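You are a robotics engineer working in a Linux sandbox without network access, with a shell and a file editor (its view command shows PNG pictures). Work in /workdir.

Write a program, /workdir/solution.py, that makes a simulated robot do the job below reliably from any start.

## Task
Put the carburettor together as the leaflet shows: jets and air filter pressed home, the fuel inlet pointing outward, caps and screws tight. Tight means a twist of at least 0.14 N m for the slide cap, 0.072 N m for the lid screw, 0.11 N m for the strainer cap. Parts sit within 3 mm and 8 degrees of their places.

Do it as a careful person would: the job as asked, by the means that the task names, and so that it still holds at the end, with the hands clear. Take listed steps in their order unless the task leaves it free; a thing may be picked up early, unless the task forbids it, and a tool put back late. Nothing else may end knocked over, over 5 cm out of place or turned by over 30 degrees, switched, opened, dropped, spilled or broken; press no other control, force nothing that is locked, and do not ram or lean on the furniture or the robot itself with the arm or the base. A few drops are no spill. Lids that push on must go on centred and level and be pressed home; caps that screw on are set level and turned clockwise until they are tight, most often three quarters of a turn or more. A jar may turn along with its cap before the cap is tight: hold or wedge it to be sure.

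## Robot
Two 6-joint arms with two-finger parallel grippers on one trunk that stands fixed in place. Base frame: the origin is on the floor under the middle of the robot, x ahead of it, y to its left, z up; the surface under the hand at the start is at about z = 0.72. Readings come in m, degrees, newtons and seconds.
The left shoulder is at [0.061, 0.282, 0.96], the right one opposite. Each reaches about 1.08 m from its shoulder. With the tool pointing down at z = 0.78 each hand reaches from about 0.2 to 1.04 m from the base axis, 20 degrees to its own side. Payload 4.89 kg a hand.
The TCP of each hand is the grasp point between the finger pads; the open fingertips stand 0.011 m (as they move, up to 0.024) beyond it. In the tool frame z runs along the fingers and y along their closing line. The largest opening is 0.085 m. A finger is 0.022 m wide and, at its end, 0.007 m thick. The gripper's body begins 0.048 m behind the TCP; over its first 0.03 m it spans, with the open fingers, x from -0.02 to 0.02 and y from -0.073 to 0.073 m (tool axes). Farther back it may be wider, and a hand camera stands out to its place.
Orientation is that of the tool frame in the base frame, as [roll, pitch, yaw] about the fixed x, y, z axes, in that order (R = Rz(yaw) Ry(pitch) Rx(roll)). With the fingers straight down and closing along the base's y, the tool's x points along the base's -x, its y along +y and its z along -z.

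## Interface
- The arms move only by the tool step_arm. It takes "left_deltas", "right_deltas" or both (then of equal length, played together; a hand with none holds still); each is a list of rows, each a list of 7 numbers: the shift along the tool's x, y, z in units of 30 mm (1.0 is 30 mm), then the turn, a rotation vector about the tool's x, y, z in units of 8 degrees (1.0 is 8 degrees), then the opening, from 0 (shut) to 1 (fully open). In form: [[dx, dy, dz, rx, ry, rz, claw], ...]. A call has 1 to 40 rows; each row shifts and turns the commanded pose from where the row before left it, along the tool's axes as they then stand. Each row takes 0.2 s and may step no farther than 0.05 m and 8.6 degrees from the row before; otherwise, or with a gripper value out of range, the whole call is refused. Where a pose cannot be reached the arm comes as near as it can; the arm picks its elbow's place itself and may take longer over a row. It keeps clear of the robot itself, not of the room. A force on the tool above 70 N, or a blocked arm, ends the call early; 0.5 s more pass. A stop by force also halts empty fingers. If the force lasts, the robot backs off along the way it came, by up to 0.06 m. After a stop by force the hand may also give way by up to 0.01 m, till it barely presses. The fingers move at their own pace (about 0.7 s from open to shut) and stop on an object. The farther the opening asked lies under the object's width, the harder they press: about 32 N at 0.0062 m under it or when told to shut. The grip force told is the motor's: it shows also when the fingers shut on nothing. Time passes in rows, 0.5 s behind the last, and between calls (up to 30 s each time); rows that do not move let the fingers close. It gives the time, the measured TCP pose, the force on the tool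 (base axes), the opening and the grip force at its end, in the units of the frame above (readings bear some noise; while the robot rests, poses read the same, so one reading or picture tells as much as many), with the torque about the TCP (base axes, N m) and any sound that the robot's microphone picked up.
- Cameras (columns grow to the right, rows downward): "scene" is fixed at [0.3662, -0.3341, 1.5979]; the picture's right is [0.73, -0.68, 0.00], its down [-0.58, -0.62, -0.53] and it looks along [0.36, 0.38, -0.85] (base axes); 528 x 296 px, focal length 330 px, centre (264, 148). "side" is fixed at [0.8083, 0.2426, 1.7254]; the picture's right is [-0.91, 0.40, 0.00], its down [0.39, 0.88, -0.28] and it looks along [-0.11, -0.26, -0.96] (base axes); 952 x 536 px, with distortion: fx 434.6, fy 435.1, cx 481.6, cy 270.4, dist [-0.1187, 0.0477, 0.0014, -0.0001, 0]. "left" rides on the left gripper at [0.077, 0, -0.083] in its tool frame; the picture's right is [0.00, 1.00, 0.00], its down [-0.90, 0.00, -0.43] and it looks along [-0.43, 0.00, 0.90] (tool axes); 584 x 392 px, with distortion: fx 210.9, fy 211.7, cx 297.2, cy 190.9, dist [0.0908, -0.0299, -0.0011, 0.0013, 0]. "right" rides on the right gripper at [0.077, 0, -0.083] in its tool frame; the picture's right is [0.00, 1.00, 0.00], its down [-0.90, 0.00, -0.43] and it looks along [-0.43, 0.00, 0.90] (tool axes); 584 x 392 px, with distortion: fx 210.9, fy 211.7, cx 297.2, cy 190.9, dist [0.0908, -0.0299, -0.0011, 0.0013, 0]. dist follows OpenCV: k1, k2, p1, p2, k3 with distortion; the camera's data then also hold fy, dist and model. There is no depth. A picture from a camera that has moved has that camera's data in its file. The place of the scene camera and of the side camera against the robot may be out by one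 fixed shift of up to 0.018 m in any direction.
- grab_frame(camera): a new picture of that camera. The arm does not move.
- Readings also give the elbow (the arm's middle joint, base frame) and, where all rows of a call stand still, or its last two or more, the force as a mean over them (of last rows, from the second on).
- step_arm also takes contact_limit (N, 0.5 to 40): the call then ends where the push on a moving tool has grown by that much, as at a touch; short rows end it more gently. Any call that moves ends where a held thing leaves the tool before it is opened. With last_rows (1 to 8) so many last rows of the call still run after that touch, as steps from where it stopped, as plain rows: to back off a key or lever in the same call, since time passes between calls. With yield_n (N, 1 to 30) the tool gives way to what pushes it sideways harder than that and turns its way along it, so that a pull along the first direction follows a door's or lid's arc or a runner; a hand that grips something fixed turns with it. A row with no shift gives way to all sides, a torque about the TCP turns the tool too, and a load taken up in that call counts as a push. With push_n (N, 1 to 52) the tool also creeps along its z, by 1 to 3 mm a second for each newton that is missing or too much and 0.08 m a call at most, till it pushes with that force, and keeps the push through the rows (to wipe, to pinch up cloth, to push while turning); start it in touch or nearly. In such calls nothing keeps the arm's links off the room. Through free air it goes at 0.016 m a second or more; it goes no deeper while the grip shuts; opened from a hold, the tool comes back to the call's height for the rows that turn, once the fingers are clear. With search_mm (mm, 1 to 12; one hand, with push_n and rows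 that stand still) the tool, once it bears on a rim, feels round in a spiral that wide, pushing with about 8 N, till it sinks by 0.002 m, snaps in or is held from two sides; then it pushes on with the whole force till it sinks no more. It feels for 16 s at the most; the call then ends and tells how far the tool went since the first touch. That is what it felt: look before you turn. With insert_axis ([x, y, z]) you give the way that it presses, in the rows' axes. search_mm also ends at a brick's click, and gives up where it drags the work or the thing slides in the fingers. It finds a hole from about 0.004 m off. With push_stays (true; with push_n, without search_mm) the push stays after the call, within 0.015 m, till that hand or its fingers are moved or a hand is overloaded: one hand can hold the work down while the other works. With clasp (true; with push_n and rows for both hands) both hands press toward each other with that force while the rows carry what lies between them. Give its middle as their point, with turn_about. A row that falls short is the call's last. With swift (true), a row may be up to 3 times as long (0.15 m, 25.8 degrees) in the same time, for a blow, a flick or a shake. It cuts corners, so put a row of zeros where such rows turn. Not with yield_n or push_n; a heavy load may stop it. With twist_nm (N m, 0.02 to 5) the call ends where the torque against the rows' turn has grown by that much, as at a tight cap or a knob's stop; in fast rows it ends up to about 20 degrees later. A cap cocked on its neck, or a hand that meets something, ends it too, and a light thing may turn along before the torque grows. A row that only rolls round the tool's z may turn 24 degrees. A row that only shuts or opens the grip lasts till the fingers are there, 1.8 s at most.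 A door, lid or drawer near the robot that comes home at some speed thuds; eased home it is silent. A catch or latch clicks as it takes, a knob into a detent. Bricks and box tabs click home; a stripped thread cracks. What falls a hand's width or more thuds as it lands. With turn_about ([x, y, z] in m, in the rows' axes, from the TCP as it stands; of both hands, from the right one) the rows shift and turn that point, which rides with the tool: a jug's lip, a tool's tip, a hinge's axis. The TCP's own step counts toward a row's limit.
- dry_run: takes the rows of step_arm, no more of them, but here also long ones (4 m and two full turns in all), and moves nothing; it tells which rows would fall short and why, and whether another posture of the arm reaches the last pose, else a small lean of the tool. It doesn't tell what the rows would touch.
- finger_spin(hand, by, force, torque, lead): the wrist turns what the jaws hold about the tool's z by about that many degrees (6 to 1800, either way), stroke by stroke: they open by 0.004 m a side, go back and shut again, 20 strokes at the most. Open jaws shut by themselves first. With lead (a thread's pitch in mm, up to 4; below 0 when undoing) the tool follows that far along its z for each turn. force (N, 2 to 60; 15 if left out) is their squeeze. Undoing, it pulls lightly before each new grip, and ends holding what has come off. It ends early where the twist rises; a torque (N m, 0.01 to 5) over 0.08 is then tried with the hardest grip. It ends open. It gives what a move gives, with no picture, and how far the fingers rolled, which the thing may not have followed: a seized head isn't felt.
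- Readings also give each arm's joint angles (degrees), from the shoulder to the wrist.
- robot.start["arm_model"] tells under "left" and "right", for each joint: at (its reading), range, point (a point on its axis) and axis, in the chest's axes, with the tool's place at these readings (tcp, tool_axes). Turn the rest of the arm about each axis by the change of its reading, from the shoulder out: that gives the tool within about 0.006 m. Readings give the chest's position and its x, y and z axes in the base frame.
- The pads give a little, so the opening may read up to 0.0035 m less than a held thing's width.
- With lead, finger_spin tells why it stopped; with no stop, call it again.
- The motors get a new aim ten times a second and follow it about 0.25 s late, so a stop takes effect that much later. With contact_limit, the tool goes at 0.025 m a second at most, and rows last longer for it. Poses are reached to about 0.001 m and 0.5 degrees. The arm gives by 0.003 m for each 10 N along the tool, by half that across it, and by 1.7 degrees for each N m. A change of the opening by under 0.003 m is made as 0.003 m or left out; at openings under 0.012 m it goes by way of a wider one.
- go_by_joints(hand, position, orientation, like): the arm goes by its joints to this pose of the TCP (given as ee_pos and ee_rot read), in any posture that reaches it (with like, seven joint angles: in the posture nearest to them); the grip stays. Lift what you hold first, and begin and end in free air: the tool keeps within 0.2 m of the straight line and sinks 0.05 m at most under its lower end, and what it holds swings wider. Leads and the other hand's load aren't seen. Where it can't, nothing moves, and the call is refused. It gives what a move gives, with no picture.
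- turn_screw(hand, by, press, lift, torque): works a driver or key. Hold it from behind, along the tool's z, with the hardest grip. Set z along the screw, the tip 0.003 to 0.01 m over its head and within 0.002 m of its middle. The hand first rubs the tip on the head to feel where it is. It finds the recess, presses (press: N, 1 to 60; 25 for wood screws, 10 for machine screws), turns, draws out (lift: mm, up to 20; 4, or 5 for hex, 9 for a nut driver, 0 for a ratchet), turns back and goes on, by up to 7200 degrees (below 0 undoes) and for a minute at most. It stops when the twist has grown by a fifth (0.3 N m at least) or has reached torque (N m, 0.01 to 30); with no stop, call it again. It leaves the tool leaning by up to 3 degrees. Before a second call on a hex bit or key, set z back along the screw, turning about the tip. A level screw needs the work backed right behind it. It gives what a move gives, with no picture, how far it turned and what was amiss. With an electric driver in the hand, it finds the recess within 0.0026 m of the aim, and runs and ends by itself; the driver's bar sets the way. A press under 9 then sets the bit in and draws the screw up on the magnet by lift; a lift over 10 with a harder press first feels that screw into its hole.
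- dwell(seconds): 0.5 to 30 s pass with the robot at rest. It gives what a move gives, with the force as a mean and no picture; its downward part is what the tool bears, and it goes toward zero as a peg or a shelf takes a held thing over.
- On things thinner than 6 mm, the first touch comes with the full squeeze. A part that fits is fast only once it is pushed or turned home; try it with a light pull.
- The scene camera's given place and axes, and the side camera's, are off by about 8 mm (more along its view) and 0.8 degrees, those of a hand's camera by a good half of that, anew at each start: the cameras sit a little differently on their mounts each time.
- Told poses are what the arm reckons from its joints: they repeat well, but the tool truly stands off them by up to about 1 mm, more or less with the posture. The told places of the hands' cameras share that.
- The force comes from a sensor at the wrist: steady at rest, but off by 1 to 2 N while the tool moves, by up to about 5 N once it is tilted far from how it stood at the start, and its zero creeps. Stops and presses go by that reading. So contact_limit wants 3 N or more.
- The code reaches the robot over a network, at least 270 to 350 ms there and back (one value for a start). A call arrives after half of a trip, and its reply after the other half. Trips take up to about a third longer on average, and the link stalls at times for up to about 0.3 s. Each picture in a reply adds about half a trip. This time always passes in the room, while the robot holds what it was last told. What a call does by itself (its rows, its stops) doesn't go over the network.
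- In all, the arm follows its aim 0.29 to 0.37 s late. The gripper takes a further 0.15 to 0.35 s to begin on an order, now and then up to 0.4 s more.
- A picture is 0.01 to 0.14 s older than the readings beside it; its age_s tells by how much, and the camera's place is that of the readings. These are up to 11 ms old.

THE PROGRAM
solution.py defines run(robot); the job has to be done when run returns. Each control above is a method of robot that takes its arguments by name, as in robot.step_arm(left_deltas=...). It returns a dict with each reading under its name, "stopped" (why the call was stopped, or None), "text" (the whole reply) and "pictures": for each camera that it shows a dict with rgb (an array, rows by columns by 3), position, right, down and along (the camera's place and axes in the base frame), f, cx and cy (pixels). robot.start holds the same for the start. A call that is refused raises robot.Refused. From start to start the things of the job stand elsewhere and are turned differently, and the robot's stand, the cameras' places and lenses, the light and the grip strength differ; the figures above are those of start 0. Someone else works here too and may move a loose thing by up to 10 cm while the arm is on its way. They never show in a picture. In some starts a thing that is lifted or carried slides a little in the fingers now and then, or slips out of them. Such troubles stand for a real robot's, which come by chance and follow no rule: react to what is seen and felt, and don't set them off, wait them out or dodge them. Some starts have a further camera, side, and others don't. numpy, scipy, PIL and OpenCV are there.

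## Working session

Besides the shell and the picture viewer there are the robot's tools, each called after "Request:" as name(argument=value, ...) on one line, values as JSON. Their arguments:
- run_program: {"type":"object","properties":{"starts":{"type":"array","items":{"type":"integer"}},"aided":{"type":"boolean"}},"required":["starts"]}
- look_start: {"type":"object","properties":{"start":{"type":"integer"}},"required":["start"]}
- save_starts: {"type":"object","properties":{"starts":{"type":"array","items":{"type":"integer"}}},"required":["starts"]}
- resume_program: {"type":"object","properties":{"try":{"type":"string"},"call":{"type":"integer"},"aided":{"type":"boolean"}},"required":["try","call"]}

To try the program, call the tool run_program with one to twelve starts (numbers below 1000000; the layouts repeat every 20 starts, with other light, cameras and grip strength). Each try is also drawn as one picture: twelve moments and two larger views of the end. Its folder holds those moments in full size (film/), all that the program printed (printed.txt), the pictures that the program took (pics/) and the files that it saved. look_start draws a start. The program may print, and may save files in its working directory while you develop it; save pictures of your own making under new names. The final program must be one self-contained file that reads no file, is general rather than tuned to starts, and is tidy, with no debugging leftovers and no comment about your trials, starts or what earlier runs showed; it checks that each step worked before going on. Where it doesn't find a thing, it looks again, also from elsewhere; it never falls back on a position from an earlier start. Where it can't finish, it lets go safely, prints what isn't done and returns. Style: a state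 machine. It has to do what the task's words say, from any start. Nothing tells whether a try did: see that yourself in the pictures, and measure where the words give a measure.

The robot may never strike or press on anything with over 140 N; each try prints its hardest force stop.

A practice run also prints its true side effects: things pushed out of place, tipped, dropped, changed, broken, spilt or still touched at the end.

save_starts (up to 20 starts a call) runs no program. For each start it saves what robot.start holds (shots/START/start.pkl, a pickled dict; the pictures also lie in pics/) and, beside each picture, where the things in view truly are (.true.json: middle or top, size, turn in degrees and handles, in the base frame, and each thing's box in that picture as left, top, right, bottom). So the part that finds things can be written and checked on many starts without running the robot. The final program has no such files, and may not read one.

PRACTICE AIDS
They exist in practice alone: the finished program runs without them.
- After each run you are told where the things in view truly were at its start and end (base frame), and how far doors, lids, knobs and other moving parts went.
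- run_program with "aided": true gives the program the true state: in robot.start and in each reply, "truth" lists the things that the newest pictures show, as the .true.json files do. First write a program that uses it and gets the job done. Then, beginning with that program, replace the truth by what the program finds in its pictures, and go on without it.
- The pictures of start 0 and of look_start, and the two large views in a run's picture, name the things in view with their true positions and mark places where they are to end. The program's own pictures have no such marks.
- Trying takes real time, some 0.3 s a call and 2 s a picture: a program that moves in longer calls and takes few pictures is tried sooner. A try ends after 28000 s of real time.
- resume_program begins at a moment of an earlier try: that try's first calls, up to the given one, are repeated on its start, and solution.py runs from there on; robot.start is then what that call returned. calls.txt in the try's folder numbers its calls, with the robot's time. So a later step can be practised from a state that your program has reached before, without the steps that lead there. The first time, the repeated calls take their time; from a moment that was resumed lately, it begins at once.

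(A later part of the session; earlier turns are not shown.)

```bash
cd /workdir && ls && wc -l src/*.py solution.py
```

```text
dev
pics
runs
shots
solution.py
src
start0
summ.py
tmp
    97 src/a_head.py
   263 src/b_shapes.py
   284 src/c_vision.py
   268 src/d_find.py
   320 src/e_arm.py
   201 src/f_parts.py
   283 src/g_skills.py
   372 src/h_machine.py
  2192 solution.py
  4280 total
```

```bash
cd /workdir && cat src/h_machine.py
```

```text
# ------------------------------------------------------------------------------- the state machine

# The hand's yaw and tilt, the camera's distance from the body, and how far off to the side the body shows.
CALIBRATION_VIEWS = [(0, 11, 0.14, 0), (0, -35, 0.16, 0), (45, -35, 0.16, 0), (90, -35, 0.16, 0), (90, 11, 0.16, 0.65),
                     (45, 11, 0.16, -0.65), (0, 5, 0.16, 0.65), (-45, 11, 0.16, -0.65), (-90, 11, 0.14, 0),
                     (-90, -15, 0.15, 0), (-45, -30, 0.16, 0)]
TOWER_RIM = np.array([-6, 0, 85.5]) * MM
SEARCH_ORDER = [SCREWDRIVER, FILTER, LID, GASKET, SLIDE_CAP, FLOAT, STRAINER_CAP, SLIDE, MAIN_JET, SPRING, STRAINER,
                IDLE_JET, SCREW]
MOST_SETBACKS = 10


class Assembly:
    """Each state is a method that does its work and returns the next state."""

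    def __init__(self, robot):
        self.robot, self.room = robot, Room(make_parts())
        self.hands = right, left = Hand(robot, "right", self.room), Hand(robot, "left", self.room)
        right.other, left.other = left, right
        self.part = self.hand = self.resting_place = None
        self.calibrated = False
        self.setbacks = self.fumbles = self.surveys = self.spin = 0

    def step(self, state):
        try:
            return state()
        except (Trouble, self.robot.Refused) as trouble:
            print(f"{state.__name__}: {trouble}")
            (self.part or self).setbacks += 1
            return None if state == self.finish else self.recover

    def by_nearness(self, point):
        return sorted(self.hands, key=lambda hand: -hand.sign * self.room.body.local(point)[1] + (hand.sign > 0) * 0.02)

    def loose_screws(self):
        return [part for part in self.room.parts if part.shape is SCREW and not part.tight]

    def hover(self, gap):
        """The tool pose that holds the part so far over its seat's mouth."""
        return over_seat(self.room, self.part, self.part.entry + gap, self.spin) * self.part.holder.load.pose.inverse()

    # Getting to know the room

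    def calibrate(self):
        """Finds the body, and with it how each camera sits on its hand."""
        room = self.room
        if room.body is None:
            sightings = (find_plate(hand.view(self.robot.start["pictures"][hand.side]), 0.72 + BOARD_THICKNESS)
                         for hand in self.hands)
            room.body = max(sightings, key=lambda sighting: sighting[0])[1]
        room.leaflet = room.body * Pose((0.14, 0.047, -BOARD_THICKNESS), turn(Y, LEAFLET_LEAN))
        for hand in self.hands:
            hand.other.park()
            hand.set_opening(FULL_OPENING)
            views = []
            for yaw, tilt, distance, aside in CALIBRATION_VIEWS:
                axes = turn(Z, -hand.sign * yaw) @ turn(Y, tilt) @ down(0)
                sight = distance * unit((-0.2, hand.sign * aside, 1)) + CAMERA
                views.append(hand.look([Pose(room.body(0.075 * Z) - axes @ sight, axes)]))
            views = [view for view in views if view]
            hand.wood = wood_colour(views, room.body)
            for view in views:
                view.balance(hand.wood)
            mount, body, share = calibrate(views, room.body, hand.mount)
            note("calibrated", len(views), share, body.p, Pose().step_to(mount))
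            if share < 0.3:
                room.body = max((find_plate(view, room.body.p[2]) for view in views), key=lambda sighting: sighting[0])[1]
                raise Trouble("the carburettor body does not show where it was expected")
            error = touch(hand, body(TOWER_RIM)) * Z
            hand.mount, body, share = calibrate(views, body.shifted(error), mount, height_known=True)
            note("calibrated", len(views), share, Pose().step_to(body), Pose().step_to(hand.mount))
            if hand is self.hands[0]:
                room.body = body
            else:
                hand.shift_frame(room.body.p - body.p)
        self.calibrated = True
        return self.survey

    def survey(self):
        """Looks over the whole board and finds every part that is still loose, the large ones first."""
        room, views = self.room, []
        for hand in reversed(self.hands):
            hand.other.park()
            hand.set_opening(FULL_OPENING)
            for k, y in enumerate(np.arange(0.03, 0.5, 0.065)):
                ways = [turn(Z, -hand.sign * yaw) @ turn(Y, tilt) @ down(0)
                        for yaw, tilt in ((90, 8), (90, 0), (60, 0), (90, -10), (45, -15))]
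                x = 0.07 if (k + self.surveys) % 2 else -0.09
                views.append(hand.look(Pose(room.body((x, hand.sign * (y - back), 0.2)) - axes @ CAMERA, axes)
                                       for back in (0, 0.03, 0.06, 0.1) for axes in ways))
        views, self.surveys = [view for view in views if view], self.surveys + 1
        room.leaflet = find_leaflet(views, room.body * Pose((0.16, 0.047, -BOARD_THICKNESS), turn(Y, LEAFLET_LEAN)))
        dump("survey", views)
        loose = [part for part in room.parts if not part.done]
        views = [view.without(room.solids(loose)) for view in views]
        for part in loose:
            part.solid = None
        for part in sorted(loose, key=lambda part: SEARCH_ORDER.index(part.shape)):
            score, part.solid = find(part, views, room, room.solids())
            if part.solid:
                note("survey", part.name, score, room.body.local(part.solid.middle) / MM, solid=part.solid)
                views = [view.without([part.solid]) for view in views]
        return self.choose

    # Fetching a part

    def choose(self):
        """Turns to the next part of the leaflet."""
        self.part = part = next((part for part in self.room.parts if not part.done), None)
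        return self.finish if not part else self.press_home if part.placed else self.locate

    def locate(self):
        """Looks closely where the part was last seen, and follows it if it lies elsewhere now."""
        room, part = self.room, self.part
        for _ in range(3 if part.solid else 0):
            hand, expected = self.by_nearness(part.solid.middle)[0], part.solid.middle
            hand.other.park()
            screens, good = room.solids([part]), GOOD_MATCH - 0.02 * part.setbacks
            views = [view.without(screens) for view in look_around(hand, part.solid, [part])]
            score, solid = find(part, views, room, screens, (expected, 0.015 + part.shape.reach / 2), 2)
            if score < good or part.doubts(expected):
                part.false_leads += [expected] * int(score < good)
                score, solid = find(part, views, room, screens, (expected, 0.14))
            if score < good - 0.1:
                note("locate failed", score, views=views, solid=solid)
                break
            part.solid = solid
            if part.fit == TOOL:
                part.solid.pose.R = frame(part.solid.pose.axis, Z)
            note("locate", len(views), score, length(solid.middle - expected) / MM, views=views, solid=part.solid)
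            if score > good and length(solid.middle - expected) < 0.03:
                return self.pick
        part.solid = None
        raise Trouble(f"the {part.name} is not to be seen")

    def pick(self):
        """Takes the part ready to fit if it stands, to pass it on if it lies, or else anyhow."""
        room, part, solid = self.room, self.part, self.part.solid
        tilt = angle(solid.pose.axis, Z)
        if part.fit == TOOL and not self.loose_screws() and length(solid.skin - self.resting_place(part.shape.skin)).max() < 0.025:
            part.done = True
            return self.choose
        for rough, hand in itertools.product((False, True), self.by_nearness(solid.middle)):
            if rough:
                grips = rough_grips(part, solid, room)
            elif tilt < 35:
                grips = list(ready_grips(part, solid))
                for grip in grips if not part.shape.is_round else ():
                    grip.cost += fitting_spin(hand, part, grip.pose.inverse() * solid.pose)[1]
            else:
                grips = foot_grips(part, solid) if tilt > 140 else stem_grips(part, solid, room)
            hand.other.park()
            grip = best_grip(hand, part, grips)
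            if grip:
                note("grip", hand.side, grip.purpose, grip.opening / MM, grip.cost, angle(grip.pose.axis, -Z), grip.grounded)
                if part.fit == TOOL and not self.resting_place:
                    self.resting_place = solid.pose
                try:
                    pick_up(hand, part, grip)
                except Trouble:
                    part.false_leads.append(solid.middle)
                    raise
                self.fumbles = 0
                return self.carry
        part.false_leads.append(solid.middle)
        raise Trouble(f"there is no room to take the {part.name}")

    def carry(self):
        """Decides what to do with the part in the hand; after a few fumbles it is taken anew."""
        part = self.part
        if part.fit == TOOL and (self.fumbles > 3 or not self.loose_screws()):
            return self.put_back
        if part.fit != TOOL and self.fumbles > 1 or part.holder.grip.purpose == ROUGH:
            return self.set_aside
        return self.align if part.holder.grip.purpose == READY else self.hand_over

    def set_aside(self):
        """Puts the part down in the open, to be taken anew."""
        put_down(self.part)
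        return self.locate

    def hand_over(self):
        """Passes the part to the other hand, which takes it by its top."""
        pass_on(self.part.holder, self.part, ready_grips)
        return self.align

    # Fitting it

    def align(self):
        """Brings the part over its seat and measures how it sits in the fingers."""
        part = self.part
        self.hand = hand = part.holder
        if part.fit == TOOL:
            part.seat = self.loose_screws()[0].seat
        for _ in range(3):
            hand.other.park()
            self.spin, cost = fitting_spin(hand, part, hand.load.pose)
            if cost == np.inf:
                raise Trouble(f"there is no room to fit the {part.name} with this grip")
            hand.travel(self.hover(0.018))
            if hand.feel(-0.012 * Z):
                hand.slide(0.006 * Z)
            expected = hand.held
            measure_held(hand, part)
            if angle(expected.pose.axis, hand.held.pose.axis) < 6 and length(expected.middle - hand.held.middle) < 6 * MM:
                break
        hand.other.park()
        return self.drive if part.fit == TOOL else self.insert

    def insert(self):
        """Lowers the part into its seat by feel."""
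        part, hand = self.part, self.part.holder

        def above_release():
            return self.room.height(hand.held.pose.p) - part.release

        slack = 0.5 * (part.entry - part.release) if part.fit != FLANGE else 3 * MM
        hand.follow([self.hover(2 * MM)], 0.25 * MM)
        touched = hand.feel(-(above_release() + 1.5 * MM) * Z)
        note("lowered", touched, self.room.body.local(hand.held.pose.p) / MM, hand.force)
        if part.shape in (LID, SCREW) or touched and above_release() > 2 * MM and part.shape is not GASKET:
            hand.search(6)
            note("searched", self.room.body.local(hand.held.pose.p) / MM, hand.force)
        if hand.lost or above_release() > slack:
            hand.slide(0.02 * Z)
            raise Trouble(f"the {part.name} does not go in")
        return self.screw_on if part.fit == CAP else self.release

    def screw_on(self):
        """Turns a cap down stroke by stroke until it is tight."""
        room, part, hand = self.room, self.part, self.part.holder
        axis = over_seat(room, part, 0, 0)
        for _ in range(7):
            idle, start = hand.moment[2], hand.aim
            stopped = hand.send([axis * Pose(R=turn(Z, -degrees)) * axis.inverse() * start
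                                 for degrees in np.linspace(0, hand.roll(start) + STROKE, 41)[1:]],
                                0, push_n=4, twist_nm=0.6 * part.torque)
            note("stroke", bool(stopped), room.body.local(hand.held.pose.p) / MM, hand.force, hand.moment[2] - idle)
            if stopped and tighten(hand, part.torque, idle, 4):
                return self.release
            cap = Solid(part.shape, over_seat(room, part, room.height(hand.held.pose.p), 0))
            hand.set_opening(hand.grip.width + 8 * MM)
            hand.twist(hand.roll(hand.aim) - STROKE)
            hand.follow([tips_at(cap.pose(part.top[0] * Z), frame(-cap.pose.axis, hand.pose.R[:, 0]), hand.grip.width)])
            hand.set_opening(0.0)
            hand.hold(cap)
        let_go(hand, part, 8 * MM)
        raise Trouble(f"the {part.name} does not get tight")

    def release(self):
        """Lets go of the part on its seat."""
        part = self.part
        let_go(part.holder, part, 5 * MM)
        part.solid, part.placed = Solid(part.shape, over_seat(self.room, part, part.seat[2], self.spin)), True
        return self.press_home

    def press_home(self):
        """Feels whether the part has gone all the way down; a push fit is pressed until it has."""
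        part, hand, excess = self.part, self.hand, 0.0
        hand.snapped = False
        for force in {PRESS: (34, 40), FLANGE: (0, 10) if part.shape is LID else ()}.get(part.fit, (0, 6)):
            excess = press_on(hand, part, force)
            if excess < (0.5 * MM if part.fit == PRESS and not hand.snapped else 1.3 * MM):
                break
        tr(TRUE_NAMES.get(part.name, part.name))
        if excess > 1.3 * MM:
            part.solid, part.placed = Solid(part.shape, part.solid.pose.shifted(excess * Z)), False
            return self.retake
        if excess < -5.5 * MM:
            part.placed = False
            raise Trouble(f"the {part.name} is not on its seat")
        part.done = part.fit != FLANGE
        return self.choose if part.done else self.inspect

    def inspect(self):
        """Looks whether the holes of the gasket or the lid lie over those of the chamber."""
        part = self.part
        for attempt in range(3 if part.shape is GASKET else 1):
            if attempt:
                square_up(self.hand, part)
            seen, share = look_on_body(self.hand, part)
            off = part.solid.pose.step_to(seen.pose)
            note("off", off)
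            if share > 0.45 and length(off[:2]) < 1.8 * MM and off[2] < 3.5 * MM and abs(off[5]) < np.radians(3):
                part.done = True
                return self.choose
        part.placed = False
        return self.retake

    def retake(self):
        """Takes hold of a part that has stuck on its way down, to fit it anew."""
        print(f"the {self.part.name} does not sit right")
        self.part.setbacks += 1
        seen, share = look_on_body(self.hand, self.part)
        if share < 0.35 or self.part.setbacks > MOST_SETBACKS:
            raise Trouble(f"the {self.part.name} cannot be made out on the carburettor")
        self.part.solid = seen
        return self.pick

    def drive(self):
        """Turns a screw in with the screwdriver until it is tight, then feels that its head is down."""
        hand, screw = self.part.holder, self.loose_screws()[0]
        hand.follow([self.hover(5 * MM).shifted(MM * (self.fumbles > 1) * heading(180 * self.fumbles))], 0.25 * MM)
        idle, stopped, tight = hand.moment[2], None, False
        for _ in range(6):
            stopped = hand.read(self.robot.turn_screw(hand=hand.side, by=3600, press=10, lift=4, torque=0.12))["stopped"]
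            hand.aim = hand.pose
            tight = "twist" in (stopped or "") and tighten(hand, screw.torque, idle, 8)
            if tight or "twist" not in (stopped or "twist"):
                break
        if tight:
            hand.twist(-3, push_n=8)
        hand.slide(0.03 * Z)
        tr("lid screw")
        if not tight:
            raise Trouble(f"the {screw.name} did not tighten: {stopped}")
        hand.park()
        if press_on(hand.other, screw) > 1.5 * MM - SCREW_TRAVEL:
            raise Trouble(f"the head of the {screw.name} is not down")
        screw.tight, self.part.setbacks, self.fumbles = True, 0, 0
        return self.carry

    def put_back(self):
        """Lays the screwdriver down as it was found; a screw that it has not tightened is checked again."""
        if self.part.holder.grip.purpose == READY:
            pass_on(self.part.holder, self.part, return_grips)
        hand = self.part.holder
        hand.other.park()
        set_down(hand, self.part, [self.resting_place * hand.load.pose.inverse()])
        for screw in self.loose_screws():
            screw.done = False
        return self.choose

    # Setbacks and the end

    def recover(self):
        """After a setback: finds out what the hands still hold, and goes on from there."""
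        part = self.part
        for hand in self.hands:
            hand.read(self.robot.dwell(seconds=0.5))
            hand.aim = hand.pose
            if hand.load and (hand.lost or hand.width < hand.grip.width - 4 * MM):
                if part.holder is hand:
                    part.solid, part.holder = fallen(hand.held, self.room), None
                hand.load = None
        if (part or self).setbacks > MOST_SETBACKS:
            return self.finish
        if not self.calibrated:
            return self.calibrate
        if not part or not part.solid:
            return self.survey
        self.fumbles += 1
        return self.carry if part.holder else self.press_home if part.placed else self.locate

    def finish(self):
        """Tells what is left undone, puts down whatever is still held and takes the hands clear."""
        undone = [part.name for part in self.room.parts if not part.done]
        print(f"Not done: {', '.join(undone)}." if undone else "The carburettor is together.")
        if self.part and self.part.holder:
            put_down(self.part)
        for hand in self.hands:
            hand.park()
        return None


def run(robot):
    job = Assembly(robot)
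    state = job.calibrate
    while state:
        state = job.step(state)
```

Request:
run_program(starts=[41,42,43,44,30,32,33,34,37,38,39,48], aided=true)

```text
start 41: the simulator could not run this start; take another

start 42: the program did not end by itself; ended at 215 s after 86 calls; force stops 0; side effects: none; picture: runs/039_start42/film.png
truly, at the start (base frame, m): throttle slide middle [0.777, -0.079, 0.75], turned -36.0 degrees; slide spring middle [0.834, 0.071, 0.748], turned -147.0 degrees; float middle [0.743, 0.214, 0.749], turned 136.0 degrees; lid gasket middle [0.79, 0.275, 0.745], turned -90.0 degrees; chamber lid middle [0.839, 0.383, 0.748], turned 143.0 degrees; fuel strainer middle [0.691, 0.264, 0.742], turned -84.0 degrees; slide cap middle [0.697, -0.159, 0.743], turned 20.0 degrees; main jet middle [0.849, -0.146, 0.737], turned 14.0 degrees; idle jet middle [0.861, -0.033, 0.736], turned 84.0 degrees; air filter middle [0.753, -0.283, 0.753], turned -117.0 degrees; lid screw middle [0.639, 0.17, 0.735], turned 90.0 degrees; lid screw middle [0.721, 0.33, 0.735], turned 90.0 degrees; strainer cap middle [0.758, 0.482, 0.73], turned -104.0 degrees; cross screwdriver middle [0.63, -0.185, 0.747], turned -90.0 degrees; carburettor body middle [0.74, 0.05, 0.775], turned -90.0 degrees; carburettor board middle [0.725, 0.05, 0.739], turned -90.0 degrees
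truly, at the end (base frame, m): throttle slide middle [0.777, -0.079, 0.75], turned -36.0 degrees; slide spring middle [0.834, 0.071, 0.748], turned -147.0 degrees; float middle [0.743, 0.214, 0.749], turned 136.0 degrees; lid gasket middle [0.79, 0.275, 0.745], turned -90.0 degrees; chamber lid middle [0.839, 0.383, 0.748], turned 143.0 degrees; fuel strainer middle [0.691, 0.264, 0.742], turned -84.0 degrees; slide cap middle [0.697, -0.159, 0.743], turned 20.0 degrees; main jet middle [0.849, -0.146, 0.737], turned 14.0 degrees; idle jet middle [0.861, -0.033, 0.736], turned 84.0 degrees; air filter middle [0.753, -0.283, 0.753], turned -117.0 degrees; lid screw middle [0.639, 0.17, 0.735], turned 90.0 degrees; lid screw middle [0.721, 0.33, 0.735], turned 90.0 degrees; strainer cap middle [0.758, 0.482, 0.73], turned -104.0 degrees; mudguard middle [0.903, -0.599, 0.789], turned -90.0 degrees; cross screwdriver middle [0.63, -0.185, 0.747], turned -90.0 degrees; old engine middle [0.735, -0.706, 0.852], turned -90.0 degrees

start 43: the simulator could not run this start; take another

start 44: the program ran to its end; ended at 2451 s after 813 calls; force stops 0; side effects: none; picture: runs/039_start44/film.png
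truly, at the start (base frame, m): throttle slide middle [0.792, 0.137, 0.75], turned 97.0 degrees; slide spring middle [0.684, -0.113, 0.748], turned -175.0 degrees; float middle [0.779, 0.204, 0.749], turned -18.0 degrees; lid gasket middle [0.74, 0.275, 0.745], turned -90.0 degrees; chamber lid middle [0.827, 0.368, 0.742], turned 175.0 degrees; fuel strainer middle [0.741, 0.357, 0.742], turned -174.0 degrees; slide cap middle [0.825, -0.204, 0.737], turned 134.0 degrees; main jet middle [0.802, -0.061, 0.737], turned 6.0 degrees; idle jet middle [0.741, -0.083, 0.736], turned 49.0 degrees; air filter middle [0.723, -0.281, 0.753], turned -107.0 degrees; lid screw middle [0.625, 0.234, 0.735], turned 59.0 degrees; lid screw middle [0.584, 0.23, 0.735], turned -149.0 degrees; strainer cap middle [0.647, 0.435, 0.741], turned -58.0 degrees; cross screwdriver middle [0.58, -0.185, 0.747], turned -90.0 degrees; carburettor body middle [0.69, 0.05, 0.775], turned -90.0 degrees; carburettor board middle [0.675, 0.05, 0.739], turned -90.0 degrees
truly, at the end (base frame, m): float middle [0.69, 0.104, 0.789], turned 99.0 degrees; lid gasket middle [0.69, 0.104, 0.807], turned 95.0 degrees; chamber lid middle [0.828, 0.368, 0.742], turned 174.0 degrees; fuel strainer middle [0.741, 0.357, 0.742], turned -174.0 degrees; slide cap middle [0.69, 0.05, 0.821], turned -10.0 degrees; main jet middle [0.704, 0.016, 0.793], turned -118.0 degrees; idle jet middle [0.676, 0.016, 0.797], turned 160.0 degrees; air filter middle [0.723, -0.281, 0.753], turned -107.0 degrees; lid screw middle [0.625, 0.235, 0.735], turned 59.0 degrees; lid screw middle [0.584, 0.23, 0.735], turned -149.0 degrees; strainer cap middle [0.647, 0.435, 0.741], turned -58.0 degrees; cross screwdriver middle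 [0.58, -0.185, 0.747], turned -90.0 degrees

start 30: the simulator could not run this start; take another

start 32: the simulator could not run this start; take another

start 33: the program ran to its end; ended at 2242 s after 742 calls; force stops 0; side effects: none; picture: runs/039_start33/film.png
truly, at the start (base frame, m): throttle slide middle [0.797, -0.052, 0.75], turned 176.0 degrees; slide spring middle [0.664, -0.079, 0.748], turned 95.0 degrees; float middle [0.72, 0.219, 0.749], turned 17.0 degrees; lid gasket middle [0.74, 0.275, 0.745], turned -90.0 degrees; chamber lid middle [0.676, 0.43, 0.748], turned -140.0 degrees; fuel strainer middle [0.606, 0.159, 0.742], turned -81.0 degrees; slide cap middle [0.795, -0.24, 0.743], turned -90.0 degrees; main jet middle [0.805, -0.102, 0.737], turned -142.0 degrees; idle jet middle [0.783, -0.15, 0.736], turned 23.0 degrees; air filter middle [0.681, -0.295, 0.753], turned 71.0 degrees; lid screw middle [0.708, 0.345, 0.736], turned 100.0 degrees; lid screw middle [0.835, 0.349, 0.723], turned 48.0 degrees; strainer cap middle [0.779, 0.386, 0.741], turned -16.0 degrees; cross screwdriver middle [0.58, -0.185, 0.747], turned -90.0 degrees; carburettor body middle [0.69, 0.05, 0.775], turned -90.0 degrees; mudguard middle [0.853, -0.599, 0.789], turned -90.0 degrees
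truly, at the end (base frame, m): lid gasket middle [0.69, 0.104, 0.807], turned 91.0 degrees; chamber lid middle [0.69, 0.108, 0.823], turned -89.0 degrees; fuel strainer middle [0.606, 0.159, 0.742], turned -81.0 degrees; slide cap middle [0.69, 0.05, 0.821], turned 114.0 degrees; main jet middle [0.704, 0.016, 0.793], turned -154.0 degrees; idle jet middle [0.676, 0.016, 0.797], turned 161.0 degrees; air filter middle [0.681, -0.295, 0.753], turned 71.0 degrees; lid screw middle [0.707, 0.345, 0.735], turned 153.0 degrees; lid screw middle [0.705, 0.199, 0.741], turned -175.0 degrees; strainer cap middle [0.779, 0.386, 0.741], turned -16.0 degrees; cross screwdriver middle [0.58, -0.185, 0.747], turned -90.0 degrees

start 34: the simulator could not run this start; take another

start 37: the simulator could not run this start; take another

start 38: the program did not end by itself; ended at 211 s after 85 calls; force stops 0; side effects: none; picture: runs/039_start38/film.png
truly, at the start (base frame, m): throttle slide middle [0.793, 0.184, 0.75], turned 162.0 degrees; slide spring middle [0.777, -0.109, 0.748], turned -177.0 degrees; float middle [0.677, 0.264, 0.749], turned -60.0 degrees; lid gasket middle [0.74, 0.325, 0.745], turned -90.0 degrees; chamber lid middle [0.725, 0.422, 0.748], turned -56.0 degrees; fuel strainer middle [0.633, 0.397, 0.742], turned -128.0 degrees; slide cap middle [0.828, -0.216, 0.731], turned -28.0 degrees; main jet middle [0.664, -0.064, 0.737], turned 62.0 degrees; idle jet middle [0.797, -0.005, 0.736], turned 75.0 degrees; air filter middle [0.721, -0.262, 0.753], turned 166.0 degrees; lid screw middle [0.644, 0.462, 0.735], turned -167.0 degrees; strainer cap middle [0.582, 0.21, 0.741], turned -9.0 degrees;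 cross screwdriver middle [0.58, -0.135, 0.747], turned -90.0 degrees; carburettor body middle [0.69, 0.1, 0.775], turned -90.0 degrees; carburettor board middle [0.675, 0.1, 0.739], turned -90.0 degrees
truly, at the end (base frame, m): throttle slide middle [0.793, 0.184, 0.75], turned 162.0 degrees; slide spring middle [0.777, -0.109, 0.748], turned -177.0 degrees; float middle [0.677, 0.264, 0.749], turned -60.0 degrees; lid gasket middle [0.74, 0.325, 0.745], turned -90.0 degrees; chamber lid middle [0.725, 0.422, 0.748], turned -56.0 degrees; fuel strainer middle [0.633, 0.397, 0.742], turned -128.0 degrees; slide cap middle [0.828, -0.216, 0.731], turned -28.0 degrees; main jet middle [0.664, -0.064, 0.737], turned 62.0 degrees; idle jet middle [0.797, -0.005, 0.736], turned 75.0 degrees; air filter middle [0.721, -0.262, 0.753], turned 166.0 degrees; lid screw middle [0.765, 0.487, 0.734], turned -25.0 degrees; lid screw middle [0.644, 0.462, 0.735], turned -167.0 degrees; strainer cap middle [0.582, 0.21, 0.741], turned -9.0 degrees; mudguard middle [0.853, -0.549, 0.789], turned -90.0 degrees; cross screwdriver middle [0.58, -0.135, 0.747], turned -90.0 degrees; old engine middle [0.685, -0.656, 0.852], turned -90.0 degrees

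start 39: the program ran to its end; ended at 1208 s after 378 calls; force stops 0; side effects: none; picture: runs/039_start39/film.png
truly, at the start (base frame, m): throttle slide middle [0.817, -0.091, 0.75], turned -123.0 degrees; slide spring middle [0.876, -0.156, 0.725], turned -85.0 degrees; float middle [0.853, -0.014, 0.749], turned 174.0 degrees; lid gasket middle [0.79, 0.275, 0.745], turned -90.0 degrees; chamber lid middle [0.88, 0.363, 0.744], turned 52.0 degrees; fuel strainer middle [0.645, -0.013, 0.742], turned -89.0 degrees; slide cap middle [0.84, -0.244, 0.743], turned 173.0 degrees; main jet middle [0.778, -0.082, 0.737], turned 21.0 degrees; idle jet middle [0.712, -0.102, 0.736], turned -6.0 degrees; air filter middle [0.731, -0.195, 0.753], turned 28.0 degrees; lid screw middle [0.635, 0.229, 0.735], turned 50.0 degrees; lid screw middle [0.635, 0.154, 0.735], turned -165.0 degrees; strainer cap middle [0.685, 0.374, 0.741], turned 88.0 degrees; cross screwdriver middle [0.63, -0.185, 0.747], turned -90.0 degrees; carburettor body middle [0.74, 0.05, 0.775], turned -90.0 degrees; carburettor board middle [0.725, 0.05, 0.739], turned -90.0 degrees
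truly, at the end (base frame, m): throttle slide middle [0.74, 0.05, 0.792], turned 81.0 degrees; slide spring middle [0.876, -0.156, 0.725], turned -85.0 degrees; float middle [0.853, -0.014, 0.749], turned 174.0 degrees; lid gasket middle [0.79, 0.275, 0.745], turned -90.0 degrees; chamber lid middle [0.938, 0.405, 0.736], turned 37.0 degrees; fuel strainer middle [0.645, -0.013, 0.742], turned -89.0 degrees; slide cap middle [0.84, -0.244, 0.743], turned 173.0 degrees; main jet middle [0.778, -0.082, 0.737], turned 21.0 degrees; idle jet middle [0.712, -0.102, 0.736], turned -6.0 degrees; air filter middle [0.731, -0.195, 0.753], turned 28.0 degrees; lid screw middle [0.635, 0.229, 0.735], turned 50.0 degrees; lid screw middle [0.635, 0.154, 0.735], turned -165.0 degrees; strainer cap middle [0.685, 0.374, 0.741], turned 88.0 degrees; cross screwdriver middle [0.63, -0.185, 0.747], turned -90.0 degrees

start 48: the program did not end by itself; ended at 220 s after 93 calls; force stops 0; side effects: none; picture: runs/039_start48/film.png
truly, at the start (base frame, m): throttle slide middle [0.734, -0.021, 0.75], turned -65.0 degrees; slide spring middle [0.796, -0.007, 0.748], turned -133.0 degrees; float middle [0.704, 0.238, 0.749], turned 77.0 degrees; lid gasket middle [0.74, 0.325, 0.745], turned -90.0 degrees; chamber lid middle [0.72, 0.5, 0.745], turned 102.0 degrees; fuel strainer middle [0.585, 0.273, 0.742], turned -21.0 degrees; slide cap middle [0.781, -0.186, 0.743], turned -13.0 degrees; main jet middle [0.72, -0.073, 0.737], turned 27.0 degrees; idle jet middle [0.7, -0.04, 0.736], turned 2.0 degrees; air filter middle [0.704, -0.175, 0.753], turned 116.0 degrees; lid screw middle [0.585, 0.096, 0.735], turned -160.0 degrees; lid screw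 middle [0.624, 0.352, 0.735], turned 21.0 degrees; strainer cap middle [0.796, 0.455, 0.741], turned 102.0 degrees; cross screwdriver middle [0.58, -0.135, 0.747], turned -90.0 degrees; carburettor body middle [0.69, 0.1, 0.775], turned -90.0 degrees; carburettor board middle [0.675, 0.1, 0.739], turned -90.0 degrees
truly, at the end (base frame, m): throttle slide middle [0.734, -0.021, 0.75], turned -65.0 degrees; slide spring middle [0.796, -0.007, 0.748], turned -133.0 degrees; float middle [0.704, 0.238, 0.749], turned 77.0 degrees; lid gasket middle [0.74, 0.325, 0.745], turned -90.0 degrees; chamber lid middle [0.72, 0.5, 0.745], turned 102.0 degrees; fuel strainer middle [0.585, 0.273, 0.742], turned -21.0 degrees; slide cap middle [0.781, -0.186, 0.743], turned -13.0 degrees; main jet middle [0.72, -0.073, 0.737], turned 27.0 degrees; idle jet middle [0.7, -0.04, 0.736], turned 2.0 degrees; air filter middle [0.704, -0.175, 0.753], turned 116.0 degrees; lid screw middle [0.585, 0.096, 0.735], turned -160.0 degrees; lid screw middle [0.624, 0.352, 0.735], turned 21.0 degrees; strainer cap middle [0.796, 0.455, 0.741], turned 102.0 degrees; mudguard middle [0.853, -0.549, 0.789], turned -90.0 degrees; cross screwdriver middle [0.58, -0.135, 0.747], turned -90.0 degrees; old engine middle [0.685, -0.656, 0.852], turned -90.0 degrees
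```

```bash
cd /workdir && ls runs | tail -15; for s in 42 38 48; do echo == $s; ls runs/039_start$s | head -20; tail -5 runs/039_start$s/printed.txt; tail -5 runs/039_start$s/log.txt; tail -3 runs/039_start$s/calls.txt; done; free -g; df -h /workdir; du -sh runs
```

```text
038_start27
038_start28
038_start29
039_start30
039_start32
039_start33
039_start34
039_start37
039_start38
039_start39
039_start41
039_start42
039_start43
039_start44
039_start48
== 42
c0000.pkl
c0051.pkl
calls.txt
film
film.png
log.txt
n0086_survey.pkl
pics
printed.txt
solution.py
   51: calibrated 11 0.61 [739.2  48.9 732. ]mm [-0. -0.  0.]deg [ 0.9  2.1 -1.4]mm [ 0.   0.4 -0.1]deg 
51 survey   t=132 real=117
   86: survey screwdriver 0.92 [-110.56 -234.91   12.28]  | err [-0.9 -0.4 -2.4] tilt 87/0
   86: survey air filter 0.97 [  12.06 -332.53   19.69]  | err [-1.   0.4 -1. ] tilt 0/0
   86: survey lid 1.30 [ 99.95 333.71  15.14]  | err [-1.1  0.9 -0.6] tilt 0/0
84 209.6 s grab_frame
85 214.5 s step_arm
86 214.8 s grab_frame
== 38
c0000.pkl
c0050.pkl
calls.txt
film
film.png
log.txt
n0085_survey.pkl
pics
printed.txt
solution.py
   49: touch -0.17 -0.17 [-0.4 -0.2  1.8] 
   50: calibrated 11 0.58 [690.7  99.5 731.8]mm [-0.  -0.   0.2]deg [-2.  -5.5  2.5]mm [0.2 0.  0.3]deg 
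50 survey   t=129 real=141
   85: survey screwdriver 0.91 [-109.8  -235.35   12.74]  | err [ 0.  -1.5 -2.4] tilt 87/0
   85: survey air filter 1.04 [  31.04 -361.81   19.27]  | err [-0.  -0.9 -1.8] tilt 0/0
83 205.9 s grab_frame
84 210.8 s step_arm
85 211.1 s grab_frame
== 48
c0000.pkl
c0057.pkl
calls.txt
film
film.png
log.txt
n0093_survey.pkl
pics
printed.txt
solution.py
   56: touch -0.18 -0.18 [ 0.9 -0.4  2.5] 
   57: calibrated 11 0.60 [691.4  99.6 732. ]mm [-0.  -0.  -0.1]deg [-0.5 -4.   3.7]mm [ 0.   0.1 -0.1]deg 
57 survey   t=138 real=143
   93: survey screwdriver 0.95 [-110.21 -235.03   12.37]  | err [ 0.4 -1.3 -2.4] tilt 87/0
   93: survey air filter 1.07 [  13.47 -274.51   19.57]  | err [ 0.1 -0.7 -1.2] tilt 0/0
91 214.9 s grab_frame
92 219.8 s step_arm
93 220.1 s grab_frame
               total        used        free      shared  buff/cache   available
Mem:               3           0           3           0           0           3
Swap:              0           0           0
Filesystem      Size  Used Avail Use% Mounted on
/dev/vda        252G  3.7G   78G   5% /
2.1G	runs
```

```bash
cd /workdir && cat dev/brief.sh; dev/brief.sh runs/039_start{44,33,39}
```

```text
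#!/bin/bash
# troubles and ends of the runs
for d in "$@"; do echo "== $d"; grep -nE "^[a-z_]+: |^the |^END|^Not done|^The carb|locate failed|heard: [^s]" $d/log.txt | cut -c1-170; done
== runs/039_start44
46:pick: the fingers shut to 13.7 mm, not on the spring
170:insert: the gasket does not go in
173:   471: locate failed 0.00 
174:locate: the gasket is not to be seen
186:locate: the gasket is not to be seen
198:locate: the gasket is not to be seen
210:locate: the gasket is not to be seen
222:locate: the gasket is not to be seen
234:locate: the gasket is not to be seen
246:locate: the gasket is not to be seen
258:locate: the gasket is not to be seen
270:locate: the gasket is not to be seen
282:locate: the gasket is not to be seen
285:Not done: gasket, lid, near lid screw, far lid screw, screwdriver, strainer, strainer cap, air filter.
286:END 813 None real=2089
== runs/039_start33
193:pick: the near lid screw did not come up
203:      [540 step_arm] heard: thud | stopped in row 6 (left hand): the held thing left the tool; the commanded pose is now the measured one
204:hand_over: the right arm did not get through: stopped in row 6 (left hand): the held thing left the tool; the commanded pose is now the measured one
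209:hand_over: the near lid screw has slid too far into the fingers
226:align: there is no room to fit the near lid screw with this grip
230:align: there is no room to fit the near lid screw with this grip
240:pick: the fingers shut to 9.1 mm, not on the near lid screw
248:pick: the fingers shut to 9.1 mm, not on the near lid screw
256:pick: the fingers shut to 9.1 mm, not on the near lid screw
264:pick: the fingers shut to 8.8 mm, not on the near lid screw
272:pick: the fingers shut to 8.8 mm, not on the near lid screw
280:pick: the fingers shut to 9.1 mm, not on the near lid screw
283:Not done: near lid screw, far lid screw, screwdriver, strainer, strainer cap, air filter.
284:END 742 None real=1735
== runs/039_start39
41:   133: locate failed 0.66  | err [-219.1  711.4    0.2] tilt 90/90
42:locate: the spring is not to be seen
61:   180: locate failed 0.64  | err [-236.9  694.9    0.1] tilt 90/90
62:locate: the spring is not to be seen
82:pick: there is no room to take the spring
88:pick: there is no room to take the spring
93:pick: there is no room to take the spring
98:pick: there is no room to take the spring
105:pick: there is no room to take the spring
111:locate: the spring is not to be seen
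131:pick: there is no room to take the spring
137:pick: there is no room to take the spring
146:pick: the fingers shut to 0.0 mm, not on the spring
149:Not done: spring, slide cap, main jet, idle jet, float, gasket, lid, near lid screw, far lid screw, screwdriver, strainer, strainer cap, air filter.
150:END 378 None real=1348
```

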